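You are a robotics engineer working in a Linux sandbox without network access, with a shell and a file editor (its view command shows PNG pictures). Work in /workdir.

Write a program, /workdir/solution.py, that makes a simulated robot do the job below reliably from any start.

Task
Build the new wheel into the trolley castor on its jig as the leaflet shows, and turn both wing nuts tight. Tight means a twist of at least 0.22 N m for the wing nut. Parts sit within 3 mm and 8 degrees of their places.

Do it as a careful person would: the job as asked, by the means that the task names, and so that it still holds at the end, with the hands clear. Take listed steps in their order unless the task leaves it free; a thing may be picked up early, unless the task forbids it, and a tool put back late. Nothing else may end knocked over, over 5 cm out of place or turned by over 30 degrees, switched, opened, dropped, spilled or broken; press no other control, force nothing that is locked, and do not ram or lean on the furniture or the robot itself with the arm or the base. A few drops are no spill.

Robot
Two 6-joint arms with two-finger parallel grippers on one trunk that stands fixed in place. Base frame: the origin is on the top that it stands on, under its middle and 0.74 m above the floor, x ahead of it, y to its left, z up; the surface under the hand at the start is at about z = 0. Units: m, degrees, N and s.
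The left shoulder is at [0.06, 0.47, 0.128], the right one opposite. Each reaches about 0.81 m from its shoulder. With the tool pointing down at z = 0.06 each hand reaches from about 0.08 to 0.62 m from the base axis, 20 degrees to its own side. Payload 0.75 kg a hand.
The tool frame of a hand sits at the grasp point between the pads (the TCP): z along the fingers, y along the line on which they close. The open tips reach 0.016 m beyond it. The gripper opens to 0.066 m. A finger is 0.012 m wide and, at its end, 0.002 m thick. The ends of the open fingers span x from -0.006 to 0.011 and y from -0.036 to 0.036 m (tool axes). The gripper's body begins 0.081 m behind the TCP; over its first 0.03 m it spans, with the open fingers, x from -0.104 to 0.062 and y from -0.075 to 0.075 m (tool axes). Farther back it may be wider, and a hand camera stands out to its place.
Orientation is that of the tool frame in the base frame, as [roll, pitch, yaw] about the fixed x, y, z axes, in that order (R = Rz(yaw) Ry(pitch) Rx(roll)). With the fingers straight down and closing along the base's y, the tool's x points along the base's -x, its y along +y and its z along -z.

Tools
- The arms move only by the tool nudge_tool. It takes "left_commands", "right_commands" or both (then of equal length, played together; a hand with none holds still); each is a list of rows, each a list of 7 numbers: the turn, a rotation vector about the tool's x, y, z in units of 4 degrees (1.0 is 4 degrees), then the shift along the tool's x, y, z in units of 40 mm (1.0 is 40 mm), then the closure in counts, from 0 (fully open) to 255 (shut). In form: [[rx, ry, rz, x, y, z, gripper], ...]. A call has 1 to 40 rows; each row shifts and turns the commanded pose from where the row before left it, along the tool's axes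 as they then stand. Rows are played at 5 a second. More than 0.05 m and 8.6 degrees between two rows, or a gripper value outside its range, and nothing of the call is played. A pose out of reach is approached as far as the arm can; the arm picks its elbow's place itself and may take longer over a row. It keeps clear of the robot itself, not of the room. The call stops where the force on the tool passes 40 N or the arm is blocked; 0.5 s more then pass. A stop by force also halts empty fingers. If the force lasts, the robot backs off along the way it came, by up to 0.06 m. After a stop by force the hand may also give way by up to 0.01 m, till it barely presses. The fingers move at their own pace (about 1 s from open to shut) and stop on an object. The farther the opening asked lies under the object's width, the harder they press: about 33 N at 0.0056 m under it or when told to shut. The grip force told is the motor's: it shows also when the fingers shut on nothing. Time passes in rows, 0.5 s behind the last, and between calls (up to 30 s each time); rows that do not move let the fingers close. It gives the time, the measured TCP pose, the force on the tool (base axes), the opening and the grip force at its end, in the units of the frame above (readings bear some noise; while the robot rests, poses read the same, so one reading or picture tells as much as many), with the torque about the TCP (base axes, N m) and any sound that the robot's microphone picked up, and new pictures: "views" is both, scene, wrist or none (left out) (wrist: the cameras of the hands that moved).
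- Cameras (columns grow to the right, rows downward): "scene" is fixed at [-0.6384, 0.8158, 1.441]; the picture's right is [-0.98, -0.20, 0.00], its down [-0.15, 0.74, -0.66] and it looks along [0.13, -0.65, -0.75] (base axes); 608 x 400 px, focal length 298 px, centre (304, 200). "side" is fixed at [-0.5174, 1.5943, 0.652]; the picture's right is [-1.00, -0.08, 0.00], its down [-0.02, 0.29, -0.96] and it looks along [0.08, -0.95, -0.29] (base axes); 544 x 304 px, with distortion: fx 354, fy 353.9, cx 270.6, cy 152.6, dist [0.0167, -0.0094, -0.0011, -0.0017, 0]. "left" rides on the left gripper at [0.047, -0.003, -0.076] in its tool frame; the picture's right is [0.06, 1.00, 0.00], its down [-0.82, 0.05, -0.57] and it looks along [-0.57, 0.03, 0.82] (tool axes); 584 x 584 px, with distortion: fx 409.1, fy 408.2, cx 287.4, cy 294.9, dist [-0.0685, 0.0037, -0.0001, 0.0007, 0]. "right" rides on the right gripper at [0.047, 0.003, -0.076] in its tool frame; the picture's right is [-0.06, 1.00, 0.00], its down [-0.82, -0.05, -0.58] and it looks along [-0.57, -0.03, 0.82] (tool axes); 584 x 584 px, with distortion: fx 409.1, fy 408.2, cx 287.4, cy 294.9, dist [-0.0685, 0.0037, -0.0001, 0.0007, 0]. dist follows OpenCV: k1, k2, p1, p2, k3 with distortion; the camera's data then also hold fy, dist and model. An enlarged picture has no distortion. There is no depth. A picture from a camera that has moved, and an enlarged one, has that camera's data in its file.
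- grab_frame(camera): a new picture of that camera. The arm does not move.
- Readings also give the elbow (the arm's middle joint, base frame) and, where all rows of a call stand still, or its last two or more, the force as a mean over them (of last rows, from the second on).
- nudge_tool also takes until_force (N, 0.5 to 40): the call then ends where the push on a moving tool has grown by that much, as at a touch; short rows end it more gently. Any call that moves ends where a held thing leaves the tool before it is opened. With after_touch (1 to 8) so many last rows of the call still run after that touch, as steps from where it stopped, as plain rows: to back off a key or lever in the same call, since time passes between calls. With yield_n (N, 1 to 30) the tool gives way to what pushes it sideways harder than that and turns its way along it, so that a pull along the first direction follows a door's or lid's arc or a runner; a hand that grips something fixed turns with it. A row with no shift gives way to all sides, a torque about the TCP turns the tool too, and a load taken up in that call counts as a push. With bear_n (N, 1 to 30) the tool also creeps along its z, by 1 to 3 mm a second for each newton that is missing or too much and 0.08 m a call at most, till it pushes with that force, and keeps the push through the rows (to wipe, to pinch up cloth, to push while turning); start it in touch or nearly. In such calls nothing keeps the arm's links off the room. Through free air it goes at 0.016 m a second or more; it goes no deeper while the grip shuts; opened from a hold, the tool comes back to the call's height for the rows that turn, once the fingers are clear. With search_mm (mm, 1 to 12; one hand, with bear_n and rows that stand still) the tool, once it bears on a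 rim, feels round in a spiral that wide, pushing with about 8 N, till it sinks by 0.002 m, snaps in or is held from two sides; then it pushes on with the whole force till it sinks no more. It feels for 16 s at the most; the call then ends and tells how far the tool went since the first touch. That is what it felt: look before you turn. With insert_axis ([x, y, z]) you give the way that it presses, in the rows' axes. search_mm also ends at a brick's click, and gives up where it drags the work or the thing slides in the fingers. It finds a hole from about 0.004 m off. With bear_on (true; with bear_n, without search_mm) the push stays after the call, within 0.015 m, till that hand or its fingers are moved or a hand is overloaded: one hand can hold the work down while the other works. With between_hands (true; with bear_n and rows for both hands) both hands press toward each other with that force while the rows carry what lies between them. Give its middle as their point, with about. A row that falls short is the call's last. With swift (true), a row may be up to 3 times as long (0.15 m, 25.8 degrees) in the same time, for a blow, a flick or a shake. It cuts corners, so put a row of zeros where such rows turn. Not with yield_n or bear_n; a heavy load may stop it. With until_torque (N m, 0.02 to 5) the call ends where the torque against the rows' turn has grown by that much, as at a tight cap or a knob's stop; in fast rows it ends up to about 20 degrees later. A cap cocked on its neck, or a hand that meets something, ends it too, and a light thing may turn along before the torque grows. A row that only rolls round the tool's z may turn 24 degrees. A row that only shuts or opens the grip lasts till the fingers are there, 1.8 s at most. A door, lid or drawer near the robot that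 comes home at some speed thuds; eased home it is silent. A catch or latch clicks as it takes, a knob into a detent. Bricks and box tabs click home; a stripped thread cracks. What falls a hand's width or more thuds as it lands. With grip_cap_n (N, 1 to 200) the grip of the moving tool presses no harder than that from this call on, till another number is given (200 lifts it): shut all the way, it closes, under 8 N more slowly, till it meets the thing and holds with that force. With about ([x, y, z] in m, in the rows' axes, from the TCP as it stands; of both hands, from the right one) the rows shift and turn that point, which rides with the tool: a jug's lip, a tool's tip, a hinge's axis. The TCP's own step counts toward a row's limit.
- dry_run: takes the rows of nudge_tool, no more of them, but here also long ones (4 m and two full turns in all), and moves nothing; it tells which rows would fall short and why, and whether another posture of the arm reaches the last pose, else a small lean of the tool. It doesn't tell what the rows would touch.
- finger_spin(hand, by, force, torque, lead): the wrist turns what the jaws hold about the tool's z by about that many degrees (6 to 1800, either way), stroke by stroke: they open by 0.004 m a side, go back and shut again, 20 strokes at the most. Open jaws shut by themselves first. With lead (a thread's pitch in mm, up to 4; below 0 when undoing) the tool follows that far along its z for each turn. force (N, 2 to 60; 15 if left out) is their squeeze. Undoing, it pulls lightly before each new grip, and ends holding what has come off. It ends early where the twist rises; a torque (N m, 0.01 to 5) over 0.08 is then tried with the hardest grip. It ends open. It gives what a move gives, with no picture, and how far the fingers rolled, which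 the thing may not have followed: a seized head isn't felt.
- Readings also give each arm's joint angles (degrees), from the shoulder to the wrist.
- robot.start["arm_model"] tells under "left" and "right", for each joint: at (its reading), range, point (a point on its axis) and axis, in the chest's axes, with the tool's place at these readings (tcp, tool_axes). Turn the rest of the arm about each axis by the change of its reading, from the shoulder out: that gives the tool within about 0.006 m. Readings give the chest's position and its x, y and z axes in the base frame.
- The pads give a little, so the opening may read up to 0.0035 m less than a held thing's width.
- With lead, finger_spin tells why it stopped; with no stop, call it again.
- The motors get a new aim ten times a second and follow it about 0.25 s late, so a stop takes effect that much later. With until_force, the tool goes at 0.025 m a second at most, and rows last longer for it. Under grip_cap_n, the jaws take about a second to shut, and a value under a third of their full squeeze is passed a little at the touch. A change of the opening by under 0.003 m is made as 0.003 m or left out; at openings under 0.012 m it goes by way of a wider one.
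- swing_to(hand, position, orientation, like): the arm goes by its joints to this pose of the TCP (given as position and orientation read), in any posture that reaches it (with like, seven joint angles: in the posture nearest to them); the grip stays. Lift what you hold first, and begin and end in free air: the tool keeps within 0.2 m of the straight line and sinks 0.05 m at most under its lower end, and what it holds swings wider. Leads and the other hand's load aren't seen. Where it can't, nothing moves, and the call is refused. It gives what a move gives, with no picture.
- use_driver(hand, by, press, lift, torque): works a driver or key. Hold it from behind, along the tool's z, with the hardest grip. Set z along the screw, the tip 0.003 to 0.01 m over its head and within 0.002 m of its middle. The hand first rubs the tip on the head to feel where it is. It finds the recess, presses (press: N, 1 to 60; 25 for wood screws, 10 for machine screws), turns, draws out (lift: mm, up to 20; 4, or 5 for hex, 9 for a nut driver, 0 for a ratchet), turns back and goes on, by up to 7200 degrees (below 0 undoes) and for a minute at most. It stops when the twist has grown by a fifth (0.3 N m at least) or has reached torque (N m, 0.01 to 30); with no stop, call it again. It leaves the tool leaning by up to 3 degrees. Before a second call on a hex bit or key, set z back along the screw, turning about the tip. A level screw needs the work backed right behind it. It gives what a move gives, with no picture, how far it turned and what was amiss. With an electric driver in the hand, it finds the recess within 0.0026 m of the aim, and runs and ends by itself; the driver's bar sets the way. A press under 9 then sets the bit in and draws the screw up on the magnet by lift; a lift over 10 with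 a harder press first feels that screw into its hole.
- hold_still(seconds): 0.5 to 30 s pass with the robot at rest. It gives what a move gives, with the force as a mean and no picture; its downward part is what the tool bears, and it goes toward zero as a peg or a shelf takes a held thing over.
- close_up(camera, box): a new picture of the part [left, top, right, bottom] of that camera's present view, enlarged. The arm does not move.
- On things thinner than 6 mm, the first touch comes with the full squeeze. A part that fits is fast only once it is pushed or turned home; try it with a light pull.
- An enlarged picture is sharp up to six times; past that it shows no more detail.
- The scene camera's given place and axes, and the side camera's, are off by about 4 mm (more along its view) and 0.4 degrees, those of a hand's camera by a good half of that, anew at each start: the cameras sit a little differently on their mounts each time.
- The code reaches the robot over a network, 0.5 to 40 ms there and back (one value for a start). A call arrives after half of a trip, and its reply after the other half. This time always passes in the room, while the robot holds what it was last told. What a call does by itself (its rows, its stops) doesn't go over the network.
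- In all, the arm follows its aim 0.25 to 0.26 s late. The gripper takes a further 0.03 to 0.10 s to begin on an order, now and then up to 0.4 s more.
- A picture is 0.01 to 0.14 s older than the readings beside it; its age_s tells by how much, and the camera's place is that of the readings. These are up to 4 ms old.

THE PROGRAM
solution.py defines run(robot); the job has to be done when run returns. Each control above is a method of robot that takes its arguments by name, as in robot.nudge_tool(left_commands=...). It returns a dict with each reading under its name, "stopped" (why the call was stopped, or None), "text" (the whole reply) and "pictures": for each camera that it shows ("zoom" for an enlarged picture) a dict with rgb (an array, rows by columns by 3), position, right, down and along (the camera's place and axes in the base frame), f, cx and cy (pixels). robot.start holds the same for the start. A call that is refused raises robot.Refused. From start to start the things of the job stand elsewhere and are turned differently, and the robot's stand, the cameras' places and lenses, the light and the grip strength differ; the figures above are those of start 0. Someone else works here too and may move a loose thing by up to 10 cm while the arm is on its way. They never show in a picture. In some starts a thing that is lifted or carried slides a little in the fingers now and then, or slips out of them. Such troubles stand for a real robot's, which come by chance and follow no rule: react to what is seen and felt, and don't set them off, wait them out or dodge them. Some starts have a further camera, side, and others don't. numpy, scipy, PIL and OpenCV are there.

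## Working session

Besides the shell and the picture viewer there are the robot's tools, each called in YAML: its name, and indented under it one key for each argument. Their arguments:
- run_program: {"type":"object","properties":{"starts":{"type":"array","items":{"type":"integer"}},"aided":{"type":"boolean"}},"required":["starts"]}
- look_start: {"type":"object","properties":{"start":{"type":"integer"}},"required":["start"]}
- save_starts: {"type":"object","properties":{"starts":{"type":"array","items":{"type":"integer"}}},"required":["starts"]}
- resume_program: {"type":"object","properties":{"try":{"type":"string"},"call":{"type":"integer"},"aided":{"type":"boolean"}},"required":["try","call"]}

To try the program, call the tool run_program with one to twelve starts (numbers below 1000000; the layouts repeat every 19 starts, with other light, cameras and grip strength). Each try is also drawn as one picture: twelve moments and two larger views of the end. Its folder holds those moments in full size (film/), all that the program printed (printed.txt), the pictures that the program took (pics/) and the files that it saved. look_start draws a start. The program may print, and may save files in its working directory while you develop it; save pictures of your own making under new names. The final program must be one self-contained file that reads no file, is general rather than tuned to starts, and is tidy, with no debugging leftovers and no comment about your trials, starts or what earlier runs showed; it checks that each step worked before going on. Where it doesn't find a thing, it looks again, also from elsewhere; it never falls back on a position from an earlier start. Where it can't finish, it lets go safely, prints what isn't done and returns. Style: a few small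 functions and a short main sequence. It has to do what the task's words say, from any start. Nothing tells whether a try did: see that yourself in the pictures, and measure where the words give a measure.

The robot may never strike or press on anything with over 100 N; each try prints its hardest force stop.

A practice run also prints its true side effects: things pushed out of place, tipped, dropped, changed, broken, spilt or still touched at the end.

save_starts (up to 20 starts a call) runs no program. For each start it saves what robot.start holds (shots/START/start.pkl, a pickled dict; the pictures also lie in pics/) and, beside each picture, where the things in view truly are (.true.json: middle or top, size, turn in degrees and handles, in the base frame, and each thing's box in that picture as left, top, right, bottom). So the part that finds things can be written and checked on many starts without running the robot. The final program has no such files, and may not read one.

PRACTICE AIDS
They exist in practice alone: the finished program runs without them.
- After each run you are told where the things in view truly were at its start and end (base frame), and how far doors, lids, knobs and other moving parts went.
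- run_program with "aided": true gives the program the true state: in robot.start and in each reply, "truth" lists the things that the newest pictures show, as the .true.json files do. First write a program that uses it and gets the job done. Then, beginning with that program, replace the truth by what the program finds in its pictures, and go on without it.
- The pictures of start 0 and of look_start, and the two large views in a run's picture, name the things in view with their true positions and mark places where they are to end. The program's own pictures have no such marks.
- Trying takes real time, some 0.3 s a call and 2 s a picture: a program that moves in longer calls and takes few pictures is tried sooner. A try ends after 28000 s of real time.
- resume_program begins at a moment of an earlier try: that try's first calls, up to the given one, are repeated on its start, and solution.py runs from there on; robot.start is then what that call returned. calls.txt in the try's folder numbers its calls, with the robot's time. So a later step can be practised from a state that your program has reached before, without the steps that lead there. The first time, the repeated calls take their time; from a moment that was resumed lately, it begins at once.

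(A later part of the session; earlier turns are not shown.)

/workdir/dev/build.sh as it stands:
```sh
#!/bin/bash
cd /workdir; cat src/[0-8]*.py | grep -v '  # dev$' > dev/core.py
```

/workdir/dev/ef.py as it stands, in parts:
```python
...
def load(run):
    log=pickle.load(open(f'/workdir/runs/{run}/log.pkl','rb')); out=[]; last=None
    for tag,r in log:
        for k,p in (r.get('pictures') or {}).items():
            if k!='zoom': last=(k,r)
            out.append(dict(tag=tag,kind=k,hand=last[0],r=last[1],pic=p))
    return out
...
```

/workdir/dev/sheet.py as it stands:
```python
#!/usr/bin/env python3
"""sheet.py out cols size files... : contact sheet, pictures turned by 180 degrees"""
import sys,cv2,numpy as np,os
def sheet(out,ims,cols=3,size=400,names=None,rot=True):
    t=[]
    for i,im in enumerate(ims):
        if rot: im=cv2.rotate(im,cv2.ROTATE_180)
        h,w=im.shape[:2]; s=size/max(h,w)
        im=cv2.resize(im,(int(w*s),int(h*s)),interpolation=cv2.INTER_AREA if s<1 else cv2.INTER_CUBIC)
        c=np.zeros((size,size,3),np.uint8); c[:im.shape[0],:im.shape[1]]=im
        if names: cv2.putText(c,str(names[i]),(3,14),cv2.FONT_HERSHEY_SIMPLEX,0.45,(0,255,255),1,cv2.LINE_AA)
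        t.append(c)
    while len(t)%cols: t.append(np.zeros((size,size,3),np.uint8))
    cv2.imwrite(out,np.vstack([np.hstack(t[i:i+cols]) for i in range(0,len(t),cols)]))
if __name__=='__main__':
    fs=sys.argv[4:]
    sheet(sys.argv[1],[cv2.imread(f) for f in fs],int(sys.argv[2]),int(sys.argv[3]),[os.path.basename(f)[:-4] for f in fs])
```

```bash
cd /workdir && python3 dev/sheet.py pics/hit950.png 3 520 runs/042_start950/pics/*.png; sed -n 1510,1814p solution.py
```

```text
def tip_outline(eye):
    return np.vstack([circle(3, 0), flanks(3.87, -7, -1.5, eye)])


def sight_tip(bench, view, x):
    """Correct the jig's place by where the tip of the pin next to `x` is seen. Tells whether it was seen."""
    def worth(pose):
        return pose.support * (pose.seen > 14) - 0.15 * (norm(pose.t - guess.t) > 2.2 * MM)

    tips = [bench.jig @ on_jig(pin, TIP) for pin in (AXLE, STUD) if abs(pin - x) <= HOLES]
    guess = min(tips, key=lambda tip: norm(tip.t - view.camera.t))
    starts = [match(view, tip_outline, [guess], half * MM, 0.15 * MM)[0] for half in (1.5, 4, 11)]
    doubt = (2, 2, 0.02, 0.02, 0.02, 0.02)
    pose = max((fit(view, tip_outline, start, (0.5, 0.3, 0.2), doubt) for start in starts), key=worth)
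    if worth(pose) > 0.45:
        bench.jig = bench.jig.moved(pose.t - guess.t)
    return worth(pose) > 0.45


def aim(bench, arm, kind, held, x):
    """Look at a held part and at its pin in one picture. Returns its pose in the hand, and whether the pin shows."""
    tip, part = bench.pin(x), arm.tool @ held
    view = arm.look_closely((part.t + tip) / 2 if kind.radius < 0.02 else part.t, 2 * kind.radius + 38 * MM)
    part = follow_up(view, kind, part, 6 * MM)
    if part is None or not arm.holding:
        raise Trouble(f"the {kind.name} is not in the hand as it was")
    if kind is not WHEEL:
        view.hide(kind.hull(part), 0.3 * MM)
    covered = kind is WHEEL and part(UP * kind.height)[2] > tip[2]
    return arm.tool.inverse() @ part, covered or sight_tip(bench, view, x)


def thread(bench, arm, kind, held, x, end):
    """Bring a held part's bore over its pin and down it, to the height `end` if it slides freely."""
    def at(z):
        return bench.jig @ on_jig(x, z, yaw) @ held.inverse()

    pose = placing(bench, arm, kind, held, x)
    if pose is None:
        raise Trouble(f"the pin is out of reach with the {kind.name} held like this")
    yaw = (pose @ held).yaw - bench.jig.yaw
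    aside = 0 * X
    for tries in range(5):
        travel(arm, sighting_pose(kind, at(TIP)).moved(aside))
        held, seen = aim(bench, arm, kind, held, x)
        if not seen:
            aside = 7 * MM * about(UP, outward(arm, arm.tool.t) + 180 + wrap(110 * tries + 70, 180)) @ X
            continue
        top = TIP
        if kind is WHEEL:
            go(arm, at(TIP + 8))
            arm.settle(at(TIP + 4), held.t, across=1.2 * MM)
            arm.glide(at(end + 22), 4 * MM)
            held, top = aim(bench, arm, kind, held, x)[0], end + 12
        go(arm, arm.raised(at(top - 3), held.t, 14 * MM), 8 * MM)
        high = arm.settle(at(end), held.t, guided=(top - 1.5) * MM, stride=2 * MM, patience=4)
        if not arm.holding:
            raise Trouble(f"the {kind.name} left the hand")
        if end + high / MM < top - (1.3 if kind is BEARING else 2.5):
            return
        rise(arm, at(TIP + 12).t[2], 8 * MM)
    raise Trouble(f"the {kind.name} did not go onto its pin")


def press(bench, arm, kind, x, seat, high, push):
    """Push a part down its pin with the finger ends. Returns how far over the top of its place they stop.

    The push is kept straight, but where the part catches on the pin it is rocked to and fro.
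    """
    def at(z):
        return Pose(start.R, bench.pin(x, seat) + UP * (kind.height + z) - start.R @ ends)

    ends, start = np.array([3 * MM, 0, FINGER_END]), arm.tool
    arm.spread(kind.rim)
    arm.glide(arm.raised(at(high), ends, 12 * MM), 6 * MM)
    left = high - 2 * MM + arm.settle(at(high - 2 * MM), ends, across=0.6 * MM, guided=at(high)(ends)[2], patience=2)
    stalls = 0
    for _ in range(60):
        load, before = arm.force[2], left
        rocking = (stalls > 0) * (6 + stalls / 2) * about(UP, 135 * stalls) @ X
        force = min(load, push) * UP + rocking if load > 12 or stalls else arm.force
        arm.bear(at(max(left - (4 if load < push - LIGHT else 2.5) * MM, -3.5 * MM)), force)
        left = arm.tool(ends)[2] - at(0)(ends)[2]
        stalled = before - left < 0.3 * MM
        stalls = stalls + (load > push) if stalled else 0
        if arm.reply["stopped"] or left < -2.5 * MM or stalled and left < min(1 + stalls, 2) * MM or stalls > 8:
            break
    arm.ease()
    rise(arm, start.t[2], 8 * MM)
    return left


def on_pin(bench, arm, kind, x, seat):
    """The pose in which a part is seen on its pin, or None."""
    arm.grip(OPENING)
    view = arm.look_closely(bench.pin(x, (seat + TIP) / 2) + kind.middle, 2 * kind.radius + 40 * MM)
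    sight_tip(bench, view, x)
    yaws = range(0, 180, 10) if kind is NUT else (0,)
    poses = [bench.jig @ on_jig(x, z, yaw) for z in np.arange(seat - 1, TIP + 2) for yaw in yaws]
    for pin in (AXLE, STUD) if kind is not NUT else ():
        view.hide(bench.jig(np.vstack([circle(4, z, pin)[:, :3] for z in (seat + kind.height / MM, TIP)]) * MM), 0)
    step = kind.radius / 40
    best = match(view, kind.outline, poses, max(1.0 * MM, step), step)[:3] + poses[1:2]
    part = max((refine(view, kind, pose, 0.6, (0.5, 0.5, 3, 4, 4, 6)) for pose in best), key=merit)
    return part if merit(part) > (0.45 if kind is NUT else 0.6) else None


def push_home(bench, arm, kind, x, seat):
    """See to it that a part on a pin sits right down on its seat. Tells whether it is there at all."""
    for tries, push in enumerate([FIRM] * 5 if kind is BEARING else [LIGHT, LIGHT, FIRM, LIGHT, FIRM]):
        part = on_pin(bench, arm, kind, x, seat)
        high = part.t[2] - seat * MM if part else (TIP - seat) * MM
        if high < 1.2 * MM:
            return True
        left = press(bench, arm, kind, x, seat, high, push)
        if left < (1 + 0.3 * tries) * MM:
            return bool(part) or left > -1.0 * MM
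    raise Stuck(f"the {kind.name} does not go down to its seat")


# ---------------------------------------------------------------- turning the wing nuts

WRENCH = 22 * MM        # with this opening the fingers stand between the wings and push them round
CLEAR = 47 * MM         # with this one they pass outside the wings
WINGS = 80.5            # the height of the finger ends at the last turns
PITCH = 1.25 * MM
TIGHT = 0.7             # N m as read: well over what is asked, for friction shows in the reading


def roll(arm, angle, pace, **options):
    """Turn the wrist to an angle, by `pace` degrees a row. Tells whether nothing stopped it."""
    degrees = angle - arm.wrist
    count = int(abs(degrees) / pace) + 1
    for first in range(0, count, 40):
        arm.send([[0, 0, degrees / count / 4, 0, 0, 0, arm.closure]] * min(count - first, 40), **options)
        if arm.reply["stopped"]:
            return False
    return True


def centre(arm, hub, tolerance):
    """Stand the open hand upright round the nut."""
    ends = FINGER_END * UP
    for _ in range(4):
        miss = hub - arm.tool(ends)
        if norm(miss[:2]) < tolerance and abs(miss[2]) < 1.3 * tolerance:
            return
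        R = align(arm.tool.axis, -UP) @ arm.tool.R
        pose = Pose(R, hub - R @ ends)
        if miss[2] > -MM or norm(miss) > 8 * MM:
            arm.glide(arm.raised(pose, ends, 6 * MM), 8 * MM)
        arm.settle(pose, ends, across=MM, stride=2 * MM)


def wind_back(arm, hub, angle):
    """Take the open fingers round the wings to a wrist angle. Where they catch on something, centre them anew."""
    arm.grip(CLEAR)
    for tolerance in (3, 1.2, 1.2, 1.2):
        centre(arm, hub, tolerance * MM)
        if roll(arm, angle, 20, until_torque=0.12):
            return centre(arm, hub, 2.3 * MM)
        roll(arm, min(arm.wrist + 25, 165), 13)
    raise Trouble("the fingers do not pass round the wing nut")


def tighten(arm):
    """Go on turning in small steps while the twist rises. Tells whether the nut came tight."""
    twists = [0]
    while arm.wrist < 165 and (len(twists) < 8 or max(twists[-3:]) > 0.12):
        degrees = 2 if twists[-1] < TIGHT - 0.2 else 1
        arm.send([[0, 0, degrees / 4, 0, 0, 0, arm.closure], [0] * 6 + [arm.closure]])
        twists.append(arm.torque[2])
        if twists[-1] > TIGHT:
            return True
    return False


def screw_down(bench, arm, x, seat):
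    """Turn a wing nut on a pin, stroke by stroke, till it is tight. Tells whether there is one."""
    tight = False
    for _ in range(10):
        nut = on_pin(bench, arm, NUT, x, seat) or on_pin(bench, arm, NUT, x, seat)
        if nut is None:
            return False
        high = nut.t[2] - seat * MM
        if tight and high < 3.5 * MM:
            return True
        hub = np.r_[nut.t[:2], WINGS * MM + np.clip(high - 3 * PITCH, 0, 3.5 * MM)]
        centre(arm, hub, 1.5 * MM)
        gap = arm.wrist + heading(arm.tool.R.T @ nut.R[:, 0])
        for stroke in range(4):
            pace = 2 if arm.wrist > 160 or tight else 20 if high - stroke * PITCH / 2 > 2.5 * MM else 6
            wind_back(arm, hub, wrap(gap + 78, 180) - 78)
            arm.grip(WRENCH)
            tight = not roll(arm, 90, pace, until_torque=0.1) and tighten(arm)
            gap = arm.wrist - 42
            roll(arm, arm.wrist - 25, 13)
            if tight:
                break
    raise Stuck("a wing nut does not come tight")


# ---------------------------------------------------------------- the job

# The leaflet's steps: the part, its place along the jig, and the height of its seat (mm).
LEAFLET = [(GUARD, AXLE, 24), (BEARING, AXLE, 30), (SPACER, AXLE, 37), (WHEEL, AXLE, 30), (BEARING, AXLE, 49),
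           (GUARD, AXLE, 56), (PLATE, (AXLE + STUD) / 2, 62.5), (WASHER, AXLE, 65), (WASHER, STUD, 66),
           (NUT, AXLE, 67), (NUT, STUD, 68)]


def finish(bench, arm, kind, x, seat):
    """Seat or tighten a part that is thought to be on its pin. Tells whether it is there."""
    return screw_down(bench, arm, x, seat) if kind is NUT else push_home(bench, arm, kind, x, seat)


def put_on(bench, arm, kind, held, x, seat):
    """Put a held part onto its pin and let go of it."""
    thread(bench, arm, kind, held, x, {WHEEL: seat, PLATE: seat, BEARING: TIP - 7, NUT: TIP - 8}.get(kind, TIP - 12))
    if kind is NUT:
        roll(arm, 130, 15, until_torque=0.15)
    else:
        let_go(arm, kind, (TIP + 30) * MM)


def empty_hands(bench, kind):
    """Set down what a hand still holds. Returns where, or else where that hand was."""
    for arm in bench.arms:
        if arm.holding:
            spot = free_spot(bench, [arm], kind.radius + 10 * MM)
            set_down(bench, arm, kind, in_hand(kind, hand_axes(0)), spot)
            return spot
    return bench.busy.tool.t * [1, 1, 0]


def check_jig(bench):
    """Sight the jig anew, for it stands loose."""
    arm = bench.arm_for(bench.jig.t)
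    bench.use(arm)
    arm.spread(OPENING)
    for yaw, distance in ((0, 0.26), (-50, 0.3), (50, 0.3)):
        pose = viewpoint(arm, bench.jig.t, distance, hand_axes(outward(arm, bench.jig.t) + yaw))
        travel(arm, lifted(arm, pose, SAFE))
        seen = sight_jig(arm, bench.jig, bench.built)
        if seen:
            shift = max(norm((seen((x * MM, 0, 0)) - bench.pin(x))[:2]) for x in (AXLE, STUD))
            if shift > 3 * MM or abs(wrap(seen.yaw - bench.jig.yaw)) > 1:
                bench.jig = flat_pose(seen.t * [1, 1, 0], seen.yaw)
            return


def is_on(bench, kind, x, seat):
    """Look whether a part that left the hand is on its pin, and if so finish with it."""
    arm = bench.arm_for(bench.pin(x))
    bench.use(arm)
    poses = [Pose(hand_axes(bench.jig.yaw + yaw), bench.pin(x, TIP + 35)) for yaw in (0, 180)]
    travel(arm, easiest(bench, arm, poses) or poses[0])
    return bool(on_pin(bench, arm, kind, x, seat)) and finish(bench, arm, kind, x, seat)


def build_in(bench, kind, x, seat):
    """Do one step of the leaflet, beginning anew after a mishap."""
    near = np.array([0.14, -0.26, 0] if kind is NUT else [0.27, 0.26 if kind in (GUARD, BEARING, SPACER) else -0.26, 0])
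    brought = False
    for bench.attempt in range(10):
        try:
            if bench.attempt:
                bench.forget()
                near = empty_hands(bench, kind)
            if brought or kind is NUT:
                check_jig(bench)
            if brought and is_on(bench, kind, x, seat):
                return
            brought = False
            arm, held = fetch(bench, kind, x, near)
            brought = True
            put_on(bench, arm, kind, held, x, seat)
            if finish(bench, arm, kind, x, seat):
                return
        except Trouble as trouble:
            print(f"Trying again: {trouble}")
    raise Stuck(f"the {kind.name} could not be built in")


def withdraw(bench, kind):
    """Let go safely and take the hands clear."""
    try:
        if bench.busy:
            empty_hands(bench, kind)
            park(bench.busy)
    except (Trouble, bench.robot.Refused) as trouble:
        print(f"The hands could not be taken clear: {trouble}")


def run(robot):
    bench = Bench(robot)
    kind = LEAFLET[0][0]
    try:
        bench.jig = get_bearings(bench.arms)
        for kind, x, seat in LEAFLET:
            build_in(bench, kind, x, seat)
            bench.built.append((kind, on_jig(x, seat)))
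        print("The castor is built and both wing nuts are tight.")
    except (Trouble, Stuck, robot.Refused) as trouble:
        print(f"Stopped: {trouble}. Not built in:", ", ".join(step[0].name for step in LEAFLET[len(bench.built):]))
    withdraw(bench, kind)
```

View /workdir/pics/hit950.png

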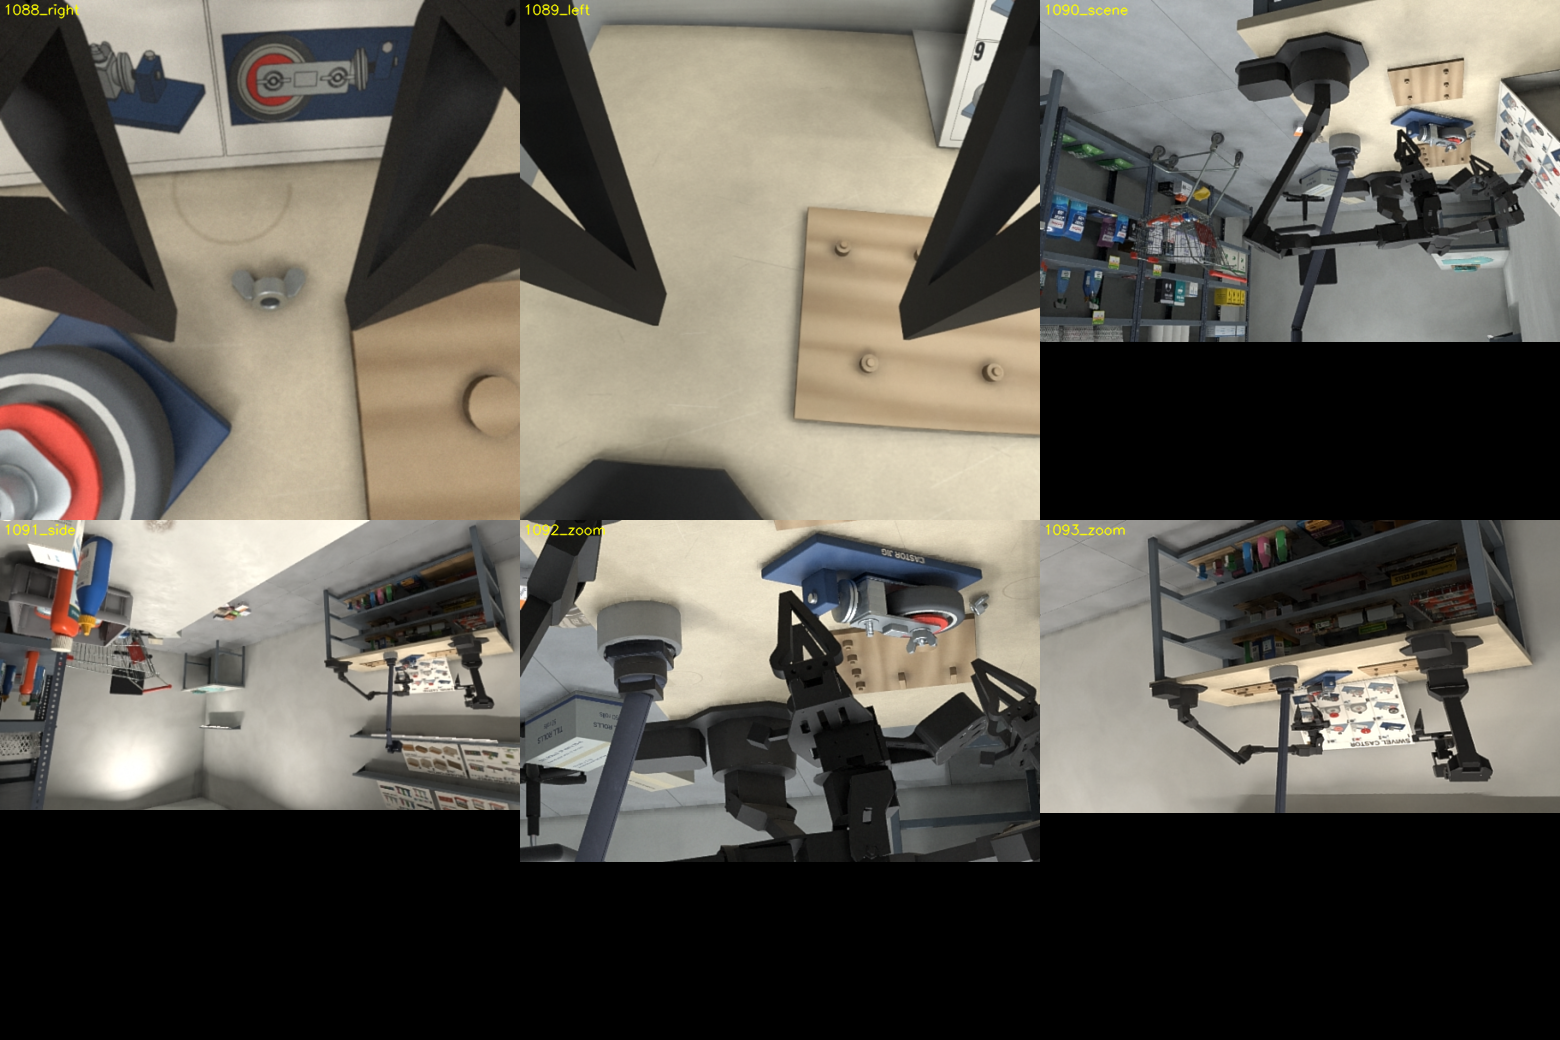

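```bash
cd /workdir && ls shots | tr '\n' ' '; echo; python3 - <<'EOF'
import json,glob,os
for s in range(19):
    seen={}
    for f in glob.glob(f'shots/{s}/pics/*.true.json'):
        d=json.load(open(f))
        items=d if isinstance(d,list) else d.get('things',d)
        for t in items:
            seen[t.get('name',t.get('thing'))]=t
    l=seen.get('castor leaflet'); c=seen.get('castor fork')
    print(s,{k:v for k,v in l.items() if k not in('box','name')} if l else None, c and (c.get('middle'),c.get('turn')))
EOF
sed -n 1,14p solution.py; sed -n 100,168p solution.py; cat dev/hook.py | head -120; cat dev/ed.py; cat dev/mkfull.sh dev/final.sh
```

```text
0 1 10 11 12 13 14 15 16 17 18 2 3 4 5 6 7 8 9 
0 {'centre': [0.513, 0.035, 0.133], 'size': [0.42, 0.193, 0.265], 'yaw': -88.0, 'tilt': 0, 'foot_top_z': [0.0, 0.265]} (None, None)
1 {'centre': [0.502, -0.028, 0.133], 'size': [0.42, 0.193, 0.265], 'yaw': -91.0, 'tilt': 0, 'foot_top_z': [0.0, 0.265]} (None, None)
2 {'centre': [0.486, 0.029, 0.133], 'size': [0.42, 0.193, 0.265], 'yaw': -86.0, 'tilt': 0, 'foot_top_z': [0.0, 0.265]} (None, None)
3 {'centre': [0.504, 0.054, 0.133], 'size': [0.42, 0.193, 0.265], 'yaw': -91.0, 'tilt': 0, 'foot_top_z': [0.0, 0.265]} (None, None)
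4 {'centre': [0.491, 0.173, 0.133], 'size': [0.42, 0.193, 0.265], 'yaw': -86.0, 'tilt': 0, 'foot_top_z': [0.0, 0.265]} (None, None)
5 {'centre': [0.456, 0.047, 0.133], 'size': [0.42, 0.193, 0.265], 'yaw': -89.0, 'tilt': 0, 'foot_top_z': [0.0, 0.265]} (None, None)
6 {'centre': [0.504, 0.015, 0.133], 'size': [0.42, 0.193, 0.265], 'yaw': -83.0, 'tilt': 0, 'foot_top_z': [0.0, 0.265]} (None, None)
7 {'centre': [0.519, 0.055, 0.133], 'size': [0.42, 0.193, 0.265], 'yaw': -92.0, 'tilt': 0, 'foot_top_z': [0.0, 0.265]} (None, None)
8 {'centre': [0.476, 0.055, 0.133], 'size': [0.42, 0.193, 0.265], 'yaw': -86.0, 'tilt': 0, 'foot_top_z': [0.0, 0.265]} (None, None)
9 {'centre': [0.485, 0.01, 0.133], 'size': [0.42, 0.193, 0.265], 'yaw': -89.0, 'tilt': 0, 'foot_top_z': [0.0, 0.265]} (None, None)
10 {'centre': [0.502, 0.032, 0.133], 'size': [0.42, 0.193, 0.265], 'yaw': -86.0, 'tilt': 0, 'foot_top_z': [0.0, 0.265]} (None, None)
11 {'centre': [0.453, 0.058, 0.133], 'size': [0.42, 0.193, 0.265], 'yaw': -94.0, 'tilt': 0, 'foot_top_z': [0.0, 0.265]} (None, None)
12 {'centre': [0.51, 0.0, 0.133], 'size': [0.42, 0.193, 0.265], 'yaw': -95.0, 'tilt': 0, 'foot_top_z': [0.0, 0.265]} (None, None)
13 {'centre': [0.478, 0.062, 0.133], 'size': [0.42, 0.193, 0.265], 'yaw': -92.0, 'tilt': 0, 'foot_top_z': [0.0, 0.265]} (None, None)
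14 {'centre': [0.516, -0.017, 0.133], 'size': [0.42, 0.193, 0.265], 'yaw': -98.0, 'tilt': 0, 'foot_top_z': [0.0, 0.265]} (None, None)
15 {'centre': [0.511, -0.029, 0.133], 'size': [0.42, 0.193, 0.265], 'yaw': -97.0, 'tilt': 0, 'foot_top_z': [0.0, 0.265]} (None, None)
16 {'centre': [0.515, 0.061, 0.133], 'size': [0.42, 0.193, 0.265], 'yaw': -89.0, 'tilt': 0, 'foot_top_z': [0.0, 0.265]} (None, None)
17 {'centre': [0.458, 0.022, 0.133], 'size': [0.42, 0.193, 0.265], 'yaw': -89.0, 'tilt': 0, 'foot_top_z': [0.0, 0.265]} (None, None)
18 {'centre': [0.502, 0.022, 0.133], 'size': [0.42, 0.193, 0.265], 'yaw': -92.0, 'tilt': 0, 'foot_top_z': [0.0, 0.265]} (None, None)
from itertools import chain, product

import cv2
import numpy as np
from scipy.optimize import least_squares
from scipy.spatial.transform import Rotation

MM = 0.001
X, Y, UP = np.eye(3)
DOWN = np.diag([-1.0, 1.0, -1.0])


# ---------------------------------------------------------------- geometry

FINGER_BODIES = (
    [(9.5, 0, 15.7), (-0.9, 0, 15.7), (9.5, 2, 15.7), (-25, 6, -50), (22, 30, -50), (22, 1, -50)],
    [(32, 2, -50), (32, 50, -50), (20, 2, -62), (20, 50, -62), (0, 3, -50)])


class View:
    """A picture, freed of distortion, and the pose of its camera.

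    `warmth` and `green` tell how much a pixel's colour differs from `neutral`, that of the table.
    """

    def __init__(self, picture, camera, neutral=(0.0, 0.0)):
        rgb = picture["rgb"]
        self.camera = camera
        self.focal = np.array([picture["f"], picture.get("fy", picture["f"])])
        self.centre = np.array([picture["cx"], picture["cy"]], float)
        if "dist" in picture:
            K = np.array([[self.focal[0], 0, self.centre[0]], [0, self.focal[1], self.centre[1]], [0, 0, 1]])
            rgb = cv2.undistort(rgb, K, np.array(picture["dist"], float))
        self.rgb = cv2.GaussianBlur(rgb.astype(np.float32), (0, 0), 0.8)
        self.tone = np.sqrt(self.rgb / max(np.percentile(self.rgb, 80), 40) + 0.03)
        red, green, blue = np.log(self.rgb + 6).transpose(2, 0, 1)
        self.warmth, self.green = red - blue - float(neutral[0]), green - (red + blue) / 2 - float(neutral[1])
        self.free = np.zeros(rgb.shape[:2], np.uint8)
        self.free[3:-3, 3:-3] = 1

    def pixels(self, points):
        local = (np.asarray(points) - self.camera.t) @ self.camera.R
        return local[..., :2] / np.maximum(local[..., 2:], 0.005) * self.focal + self.centre

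    def rays(self, pixels):
        flat = (np.asarray(pixels, float) - self.centre) / self.focal
        return np.concatenate([flat, np.ones(flat.shape[:-1] + (1,))], -1) @ self.camera.R.T

    def on_plane(self, pixels, z):
        rays = self.rays(pixels)
        return self.camera.t + rays * (z - self.camera.t[2]) / np.minimum(rays[..., 2:], -1e-3)

    def scale(self, point):
        """Pixels per metre at a point."""
        return self.focal[0] / max((point - self.camera.t) @ self.camera.axis, 0.02)

    def hide(self, points, margin=1.0 * MM):
        """Leave out what the convex body round these points covers."""
        hull = cv2.convexHull(np.clip(self.pixels(points), -2e4, 2e4).round().astype(np.int32))
        cv2.fillConvexPoly(self.free, hull, 0)
        cv2.polylines(self.free, [hull], True, 0, int(2 * margin * self.scale(points[0])) + 2)

    def hide_fingers(self, tool, opening):
        for side in (-1, 1):
            for body in FINGER_BODIES:
                self.hide(tool((np.array(body) * MM + [0, opening / 2, 0]) * [1, side, 1]))

    def sample(self, image, pixels):
        pixels = np.asarray(pixels, np.float32)
        return cv2.remap(image, pixels[..., 0], pixels[..., 1], cv2.INTER_LINEAR)

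    def shows(self, points):
        return self.sample(self.free, self.pixels(points).reshape(-1, 1, 2))[:, 0] > 0


def plan_grid(centre, half, step):
    """Points of a level square round a centre: rows go along x, columns along y."""
    ticks = np.arange(-round(half / step), round(half / step) + 1) * step
    return np.stack(np.meshgrid(ticks, ticks, [0.0], indexing="ij"), -1)[:, :, 0] + centre


# ---------------------------------------------------------------- outlines and their fit
# An outline is a function of the eye's place in a thing's own frame. It returns the edges seen
# ---- development harness (not part of the final program)
import pickle as _pickle, traceback as _tb, time as _time
_LOG = {'f': None, 'n': 0, 'calls': 0}
def _dump(x):
    if _LOG['f'] is not None:
        _pickle.dump(x, _LOG['f']); _LOG['f'].flush()
def mark(tag, **data):
    _dump(('mark', tag, data))
def _strip(reply):
    r = dict(reply)
    if r.get('pictures'):
        ps = {}
        for k, p in r['pictures'].items():
            p = dict(p); p['png'] = cv2.imencode('.png', p.pop('rgb'), [cv2.IMWRITE_PNG_COMPRESSION, 1])[1]; ps[k] = p
        r['pictures'] = ps
    return r
class Logged:
    def __init__(self, robot):
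        _NOTE['robot'] = self; self._r = robot; self.start = robot.start; self.Refused = robot.Refused; self.last = robot.start
        self.truth = robot.start.get('truth')
        if type(robot).__name__ != 'Replay':
            _LOG['f'] = open('log.pkl', 'wb')
        _dump(('start', None, _strip(robot.start)))
    def __getattr__(self, name):
        def call(**kw):
            try:
                reply = getattr(self._r, name)(**kw)
            except self.Refused as e:
                _dump(('refused', (name, kw), str(e))); raise
            _LOG['calls'] += 1
            _dump(("call", (name, kw), _strip(reply))); self.last = reply if "t" in reply else self.last
            if reply.get('truth'): self.truth = reply['truth']
            return reply
        return call
_NOTE = {'n': 0, 'robot': None, 'save': True}
def note(tag, view=None, kind=None, outline=None, pose=None, **data):
    words = []
    for k, v in data.items():
        if isinstance(v, np.ndarray) and v.shape == (6,) and k != 'angles':
            v = np.r_[v[:3] * 1e3, np.degrees(v[3:])].round(2).tolist()
        elif isinstance(v, np.ndarray):
            v = (v * (1e3 if np.abs(v).max() < 0.5 and k not in ('force', 'torque') else 1)).round(2).tolist()
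        elif isinstance(v, float):
            v = round(v * (1e3 if abs(v) < 0.1 and k not in ('support', 'torque', 'force') else 1), 2)
        words.append(f'{k}={v}')
    if pose is not None:
        words.append(f'at={(pose.t * 1e3).round(1).tolist()} tilt={pose.tilt:.1f} sup={getattr(pose, "support", 0):.2f}/{getattr(pose, "seen", 0)}')
    name = ''
    if view is not None and _NOTE['save']:
        _NOTE['n'] += 1; name = f'n{_NOTE["n"]:03d}_{tag}.jpg'
        im = np.clip(view.rgb[..., ::-1], 0, 255).astype(np.uint8).copy()
        im[cv2.morphologyEx(view.free, cv2.MORPH_GRADIENT, np.ones((2, 2))) > 0] = (255, 0, 255)
        outline = outline or (kind and kind.outline)
        if outline and pose is not None:
            e = outline(pose.inverse()(view.camera.t) / MM) * MM
            for q in view.pixels(pose(e[:, :3])):
                if np.all(np.abs(q) < 3000): cv2.circle(im, tuple(int(round(x * 16)) for x in q), 20, (0, 255, 0), -1, cv2.LINE_AA, 4)
        cv2.imwrite(name, im)
    r = _NOTE['robot']
    with open('notes.txt', 'a') as f:
        print(f'[{_LOG["calls"]} {r.last["t"] if r else 0:.0f}s {_time.time() - _T0:.0f}] {tag}', kind.name if kind else '', name[:4], *words, file=f)

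_T0 = _time.time()
def checkpoint(bench, **extra):
    """Save the program's state so that a resumed try can go on from this call."""
    state = dict(jig=(bench.jig.R, bench.jig.t), built=[(k.name, p.R, p.t) for k, p in bench.built],
                 busy=bench.busy and bench.busy.name, extra=extra, calls=_LOG['calls'],
                 arms=[dict(offsets=a.offsets, lag=a.lag, closure=a.closure, neutral=a.neutral, mount=(a.mount.R, a.mount.t)) for a in bench.arms],
                 start=_strip(bench.robot.start))
    _pickle.dump(state, open(f'state_{_LOG["calls"]}.pkl', 'wb')); note('checkpoint', **{k: v for k, v in extra.items() if isinstance(v, int)})
def restore(robot, path):
    state = _pickle.load(open(path, 'rb')); now = robot.start; start = state['start']
    for p in start['pictures'].values(): p['rgb'] = cv2.imdecode(p['png'], cv2.IMREAD_COLOR)
    robot.start = start; bench = Bench(robot); bench.jig = Pose(*state['jig']); _LOG['calls'] = state['calls']
    _dump(('origin', None, _strip(start)))
    if 't' not in now: now = robot.hold_still(seconds=0.5)
    robot.last = now
    kinds = {k.name: k for k in (GUARD, BEARING, SPACER, WHEEL, PLATE, WASHER, NUT)}
    bench.built = [(kinds[n], Pose(R, t)) for n, R, t in state['built']]
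    for arm, a in zip(bench.arms, state['arms']):
        arm.offsets, arm.lag, arm.closure, arm.neutral, arm.mount = a['offsets'], a['lag'], a['closure'], a['neutral'], Pose(*a['mount'])
        arm.read(now)
        if arm.name == state['busy']: bench.busy = arm
    return bench, state['extra']

def sample(tag, view, kind, **data):
    """Keep the input of a perception step, for tests without the robot."""
    if _LOG['f'] is None: return
    logs = np.log(view.rgb[::50, ::50] + 6)
    neutral = (float(np.mean(logs[..., 0] - logs[..., 2] - view.warmth[::50, ::50])), float(np.mean(logs[..., 1] - (logs[..., 0] + logs[..., 2]) / 2 - view.green[::50, ::50])))
    packed = dict(rgb=cv2.imencode('.png', np.clip(view.rgb, 0, 255).round().astype(np.uint8))[1], free=cv2.imencode('.png', view.free)[1],
                  cam=(view.camera.R, view.camera.t), focal=view.focal, centre=view.centre, neutral=neutral)
    data = {k: (v.R, v.t) if isinstance(v, Pose) else v for k, v in data.items()}
    with open('samples.pkl', 'ab') as f:
        _pickle.dump(dict(tag=tag, view=packed, kind=kind and kind.name, note=_NOTE['n'] + 1, **data), f)
def rep(path, old, new):
    p='/workdir/src/'+path; s=open(p).read()
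    assert s.count(old)==1, (path, s.count(old), old[:60])
    open(p,'w').write(s.replace(old,new))
def fn(path, name, new):
    """replace a top-level function"""
    import re
    p='/workdir/src/'+path; s=open(p).read()
    a=s.index(f'\ndef {name}(')+1; b=s.find('\n\n\n',a); b=len(s.rstrip()) if b<0 else b
    open(p,'w').write(s[:a]+new.strip('\n')+s[b:])
#!/bin/bash
# mkfull.sh : solution.py = sources + harness + main (with notes)
cd /workdir; dev/build.sh; cat src/[0-8]*.py dev/hook.py src/9*.py > solution.py; python3 -m py_compile solution.py
#!/bin/bash
# final.sh : the finished solution.py
cd /workdir; cat src/*.py | grep -v '  # dev$' > solution.py; python3 -m py_compile solution.py
awk 'length>120{print "long", FNR}' solution.py; grep -n -E "note\(|sample\(\"|checkpoint|Logged|truth|open\(|pickle" solution.py; wc -l solution.py
```

```bash
cd /workdir && sed -n 939,1032p solution.py; F=$(ls runs/041_start950/pics/*.png | xargs -n1 basename | sort -n | awk -F_ '($1>=2 && $1<=49) || ($1>=746 && $1<=787)' | sed 's#^#runs/041_start950/pics/#'); python3 dev/sheet.py pics/early950.png 6 260 $F
```

```text
def hide_built(view, jig, built):
    for kind, pose in built:
        view.hide(kind.hull(jig @ pose), 2 * MM)


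def sight_jig(arm, guess=None, built=()):
    """The jig's pose as this arm's camera sees it now, or None. Without a guess, its ends must differ clearly."""
    def fitted(pose):
        view.free = free.copy()
        hide_built(view, pose, built)
        return fit_jig(view, pose)

    view = arm.look()
    free, rough = view.free, jig_guess(view)
    guesses = [flat_pose(rough.t, rough.yaw + yaw) for yaw in (0, 180)] if rough else []
    if guess:
        guesses = [guess] + [pose for pose in guesses if abs(wrap(pose.yaw - guess.yaw)) < 90]
    best, *others = sorted(map(fitted, guesses), key=lambda pose: -pose.seen) or [None]
    sound = best and best.seen > (60 if built else 90) and best.support > 0.72 and best.tilt < 20
    return best if sound and (guess or best.seen > 1.15 * others[0].seen) else None


def adjust(arms, sightings, jig):
    """Fit the joints' offsets, the cameras' mounts and the jig's place to all sightings of the jig."""
    doubt = np.r_[np.radians([1.5, 1, 1, 4, 2, 3]), [0.25 * MM] * 3, np.radians([0.2] * 3)]

    def unpack(values):
        bodies = {}
        for arm, own in zip(arms, values[3:].reshape(-1, 12) * doubt):
            bodies[arm] = own[:6], Pose(t=PAD + own[6:9]) @ Pose(turn(own[9:])) @ Pose(t=-PAD) @ arm.first_mount
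        return flat_pose(jig.t * [1, 1, 0] + [values[0] * MM, values[1] * MM, 0], jig.yaw + values[2]), bodies

    def misses(values):
        place, bodies = unpack(values)
        rows = [values[3:]]
        for arm, angles, seen, weight in sightings:
            offsets, mount = bodies[arm]
            rows.append(weight @ place.step_to(arm.chain(angles + offsets)[0] @ mount @ seen))
        return np.concatenate(rows)

    values = least_squares(misses, np.zeros(3 + 12 * len(arms))).x
    jig, bodies = unpack(least_squares(misses, values, loss="soft_l1", f_scale=2).x)
    for arm in arms:
        arm.offsets, arm.mount = bodies[arm]
    return jig


def glimpse_jig(arm, y):
    """About where the jig stands, by a look at the table's middle; or None."""
    spot = np.array([0.24, arm.side * y, 0.02])
    travel(arm, lifted(arm, viewpoint(arm, spot, 0.30, hand_axes(outward(arm, spot)), 27), SAFE))
    return jig_guess(arm.look())


def gauging_poses(arm, jig):
    """Tool poses that show the jig with the joints at angles as unlike as may be."""
    spot = jig([0, 0, 0.02])
    inward = unit((arm.shoulder - spot) * [1, 1, 0])
    for yaw, pitch, roll in ((0, 0, 0), (-60, 5, 0), (0, 0, 15), (60, 5, 0), (130, 5, 0), (0, 0, -15), (0, -10, 0)):
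        pose = viewpoint(arm, spot, 0.235, hand_axes(outward(arm, spot) - arm.side * yaw, pitch, roll))
        options = [pose.moved(inward * step) for step in (0, 0.03, 0.06, 0.09)]
        yield from [pose for pose in options if arm.posture(pose) is not None][:1]


def get_bearings(arms):
    """Find the jig, and learn from several views of it where each arm truly is."""
    noise = np.diag(np.r_[[0.25 * MM] * 3, np.radians([0.08] * 3)] ** 2)
    sightings, jig = [], None

    def add_sighting(arm, standpoint):
        travel(arm, standpoint)
        pose = sight_jig(arm, jig)
        if pose is None:
            return jig
        spread = np.linalg.inv(pose.information + np.eye(6)) + noise
        weight = np.linalg.cholesky(np.linalg.inv(spread)).T
        sightings.append((arm, arm.angles, (arm.tool @ arm.mount).inverse() @ pose, weight))
        return adjust(arms, sightings, jig or pose)

    for arm in arms:
        park(arm)
        if not arm.find_mount():
            travel(arm, arm.tool.moved([0.08, 0, 0]))
            arm.find_mount()
    for y, arm in product((0.0, 0.14), arms):
        if sum(sighting[0] is arm for sighting in sightings) < 2:
            place = jig or glimpse_jig(arm, y)
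            for standpoint in gauging_poses(arm, place) if place else ():
                jig = add_sighting(arm, standpoint)
            park(arm)
    if jig is None:
        raise Trouble("the jig was not found")
    return jig
```

View /workdir/pics/early950.png

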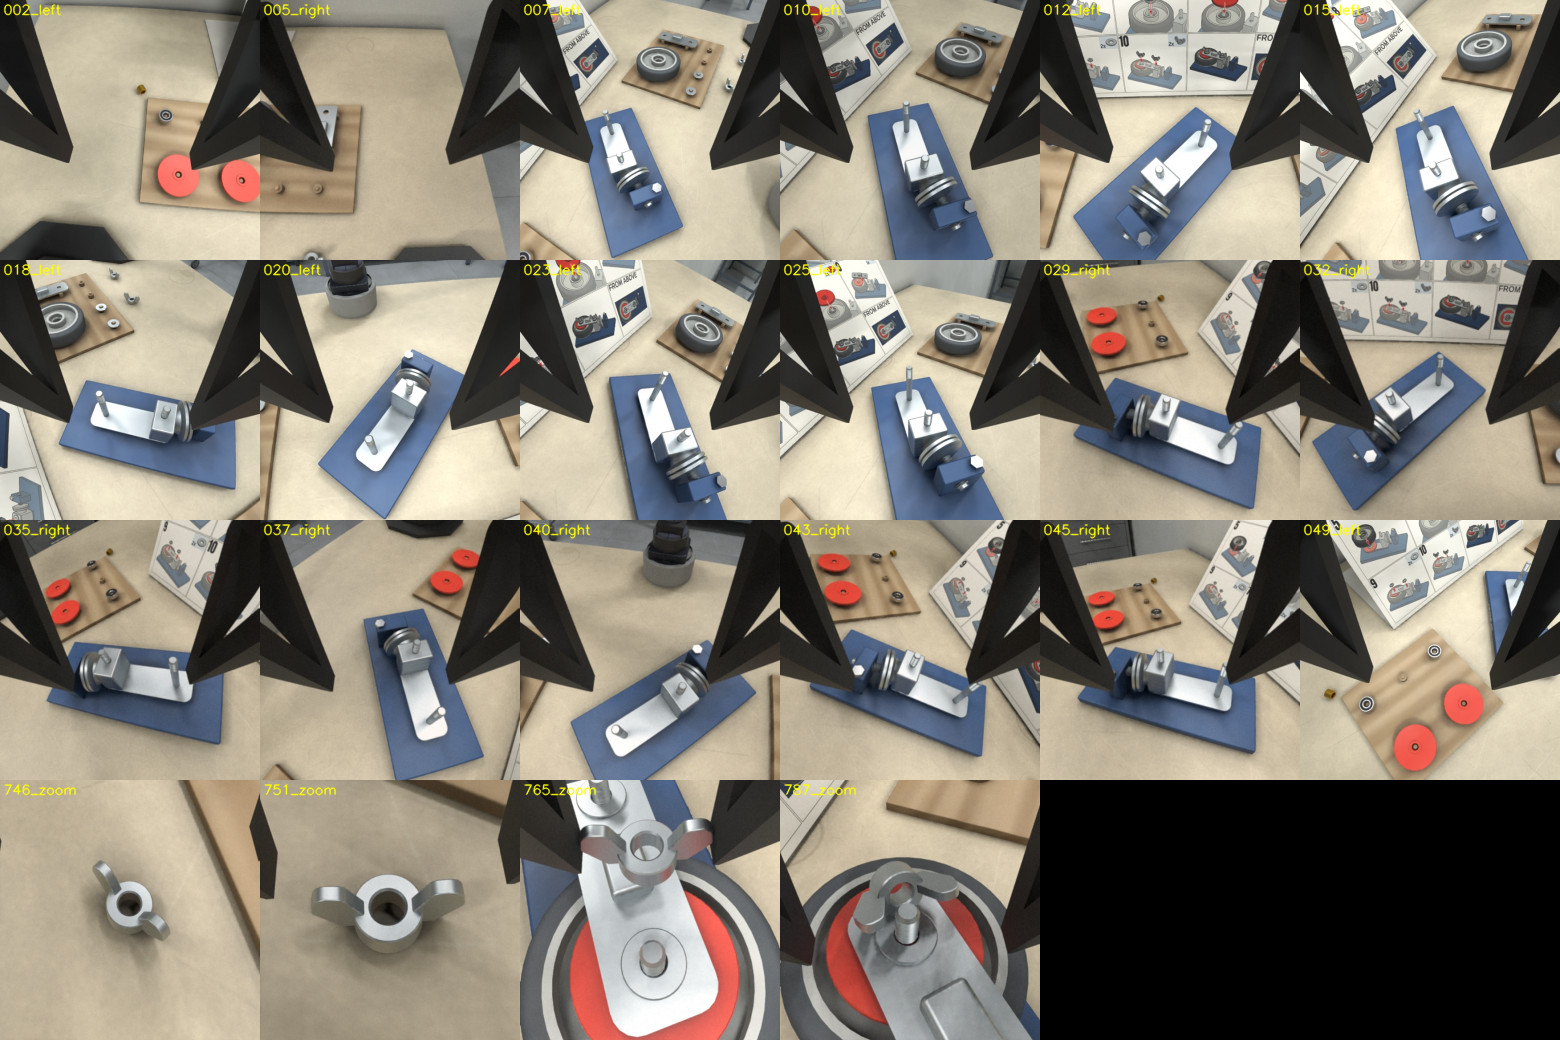

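```bash
cd /workdir && diff -r src /tmp/src_041 && echo src-same; ls dev; cat dev/replay.py 2>/dev/null | head -80; cat dev/build.sh; ls -d runs/*/log.pkl | wc -l; ls -d runs/040*/ ; nproc; grep -n "def remember" -A8 src/60_find.py; grep -n "def choose_grip" -A16 src/70_handle.py
```

```text
src-same
build.sh
calib.pkl
core.py
ds.py
dv.py
ed.py
ef.py
final.sh
hook.py
jigposes.pkl
kin.py
lib0.py
mk.sh
mkfull.sh
ns.sh
nt.sh
resume.sh
rp.py
sheet.py
t1.py
t10.py
t11.py
t12.py
t2.py
t3.py
t4.py
t5.py
t6.py
t7.py
t8.py
t9.py
tq.py
tr.py
tx.py
u1.py
u10.py
u11.py
u12.py
u13.py
u14.py
u15.py
u16.py
u2.py
u3.py
u4.py
u5.py
u6.py
u7.py
u8.py
u9.py
w1.py
w2.py
w3.py
x1.py
y1.py
y2.py
y3.py
y4.py
y5.py
y6.py
y7.py
y8.py
y9.py
z1.py
z10.py
z2.py
z3.py
z4.py
z5.py
z6.py
z7.py
z8.py
z9.py
z9b.py
#!/bin/bash
cd /workdir; cat src/[0-8]*.py | grep -v '  # dev$' > dev/core.py
165
runs/040_start128/
runs/040_start129/
runs/040_start131/
runs/040_start132/
runs/040_start133/
runs/040_start134/
runs/040_start135/
runs/040_start136/
runs/040_start137/
runs/040_start138/
runs/040_start139/
runs/040_start142/
2
28:    def remember(self, view):
29-        warmth, green = (np.abs(cv2.GaussianBlur(colour, (0, 0), 2)) for colour in (view.warmth, view.green))
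30-        bare = view.sample((warmth < 0.075) * (green < 0.06) * view.free, view.pixels(TABLE))
31-        self.room = cv2.distanceTransform(bare | (self.room > 0), cv2.DIST_L2, 5) * CELL
32-        self.views.append(view)
33-
34-    def room_at(self, point):
35-        cell = np.round((point - TABLE[0, 0])[:2] / CELL).astype(int)
36-        return self.room[tuple(np.clip(cell, 0, np.array(self.room.shape) - 1))]
118:def choose_grip(bench, arm, view, kind, part, x):
119-    """How a part is to lie in the hand, and whether it can go straight to its pin like that."""
120-    crowding = clutter(view, kind, part)
121-    for allowed, ready in product((5, 9, 14, 30, 90), (False,) if is_toppled(kind, part) else (True, False)):
122-        for grips in proper_grips(bench, arm, kind, x) if ready else makeshift_grips(kind, part):
123-            poses = [part @ held.inverse() for held in grips]
124-            poses = [pose for pose in poses if hindrance(bench, kind, part, pose) < allowed
125-                     and (ready or arm.posture(pose.moved(25 * MM * UP)) is not None)]
126-            pose = easiest(bench, arm, poses, lambda pose: crowding(pose) + 0.7 * hindrance(bench, kind, part, pose))
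127-            if pose:
128-                note("hindrance", mm=round(hindrance(bench, kind, part, pose)))  # dev
129-                return pose.inverse() @ part, ready
130-    raise Trouble(f"the {kind.name} is out of reach")
131-
132-
133-def follow_up(view, kind, pose, slack):
134-    """The pose of a part that is thought to lie within `slack` of a pose, or None."""
```

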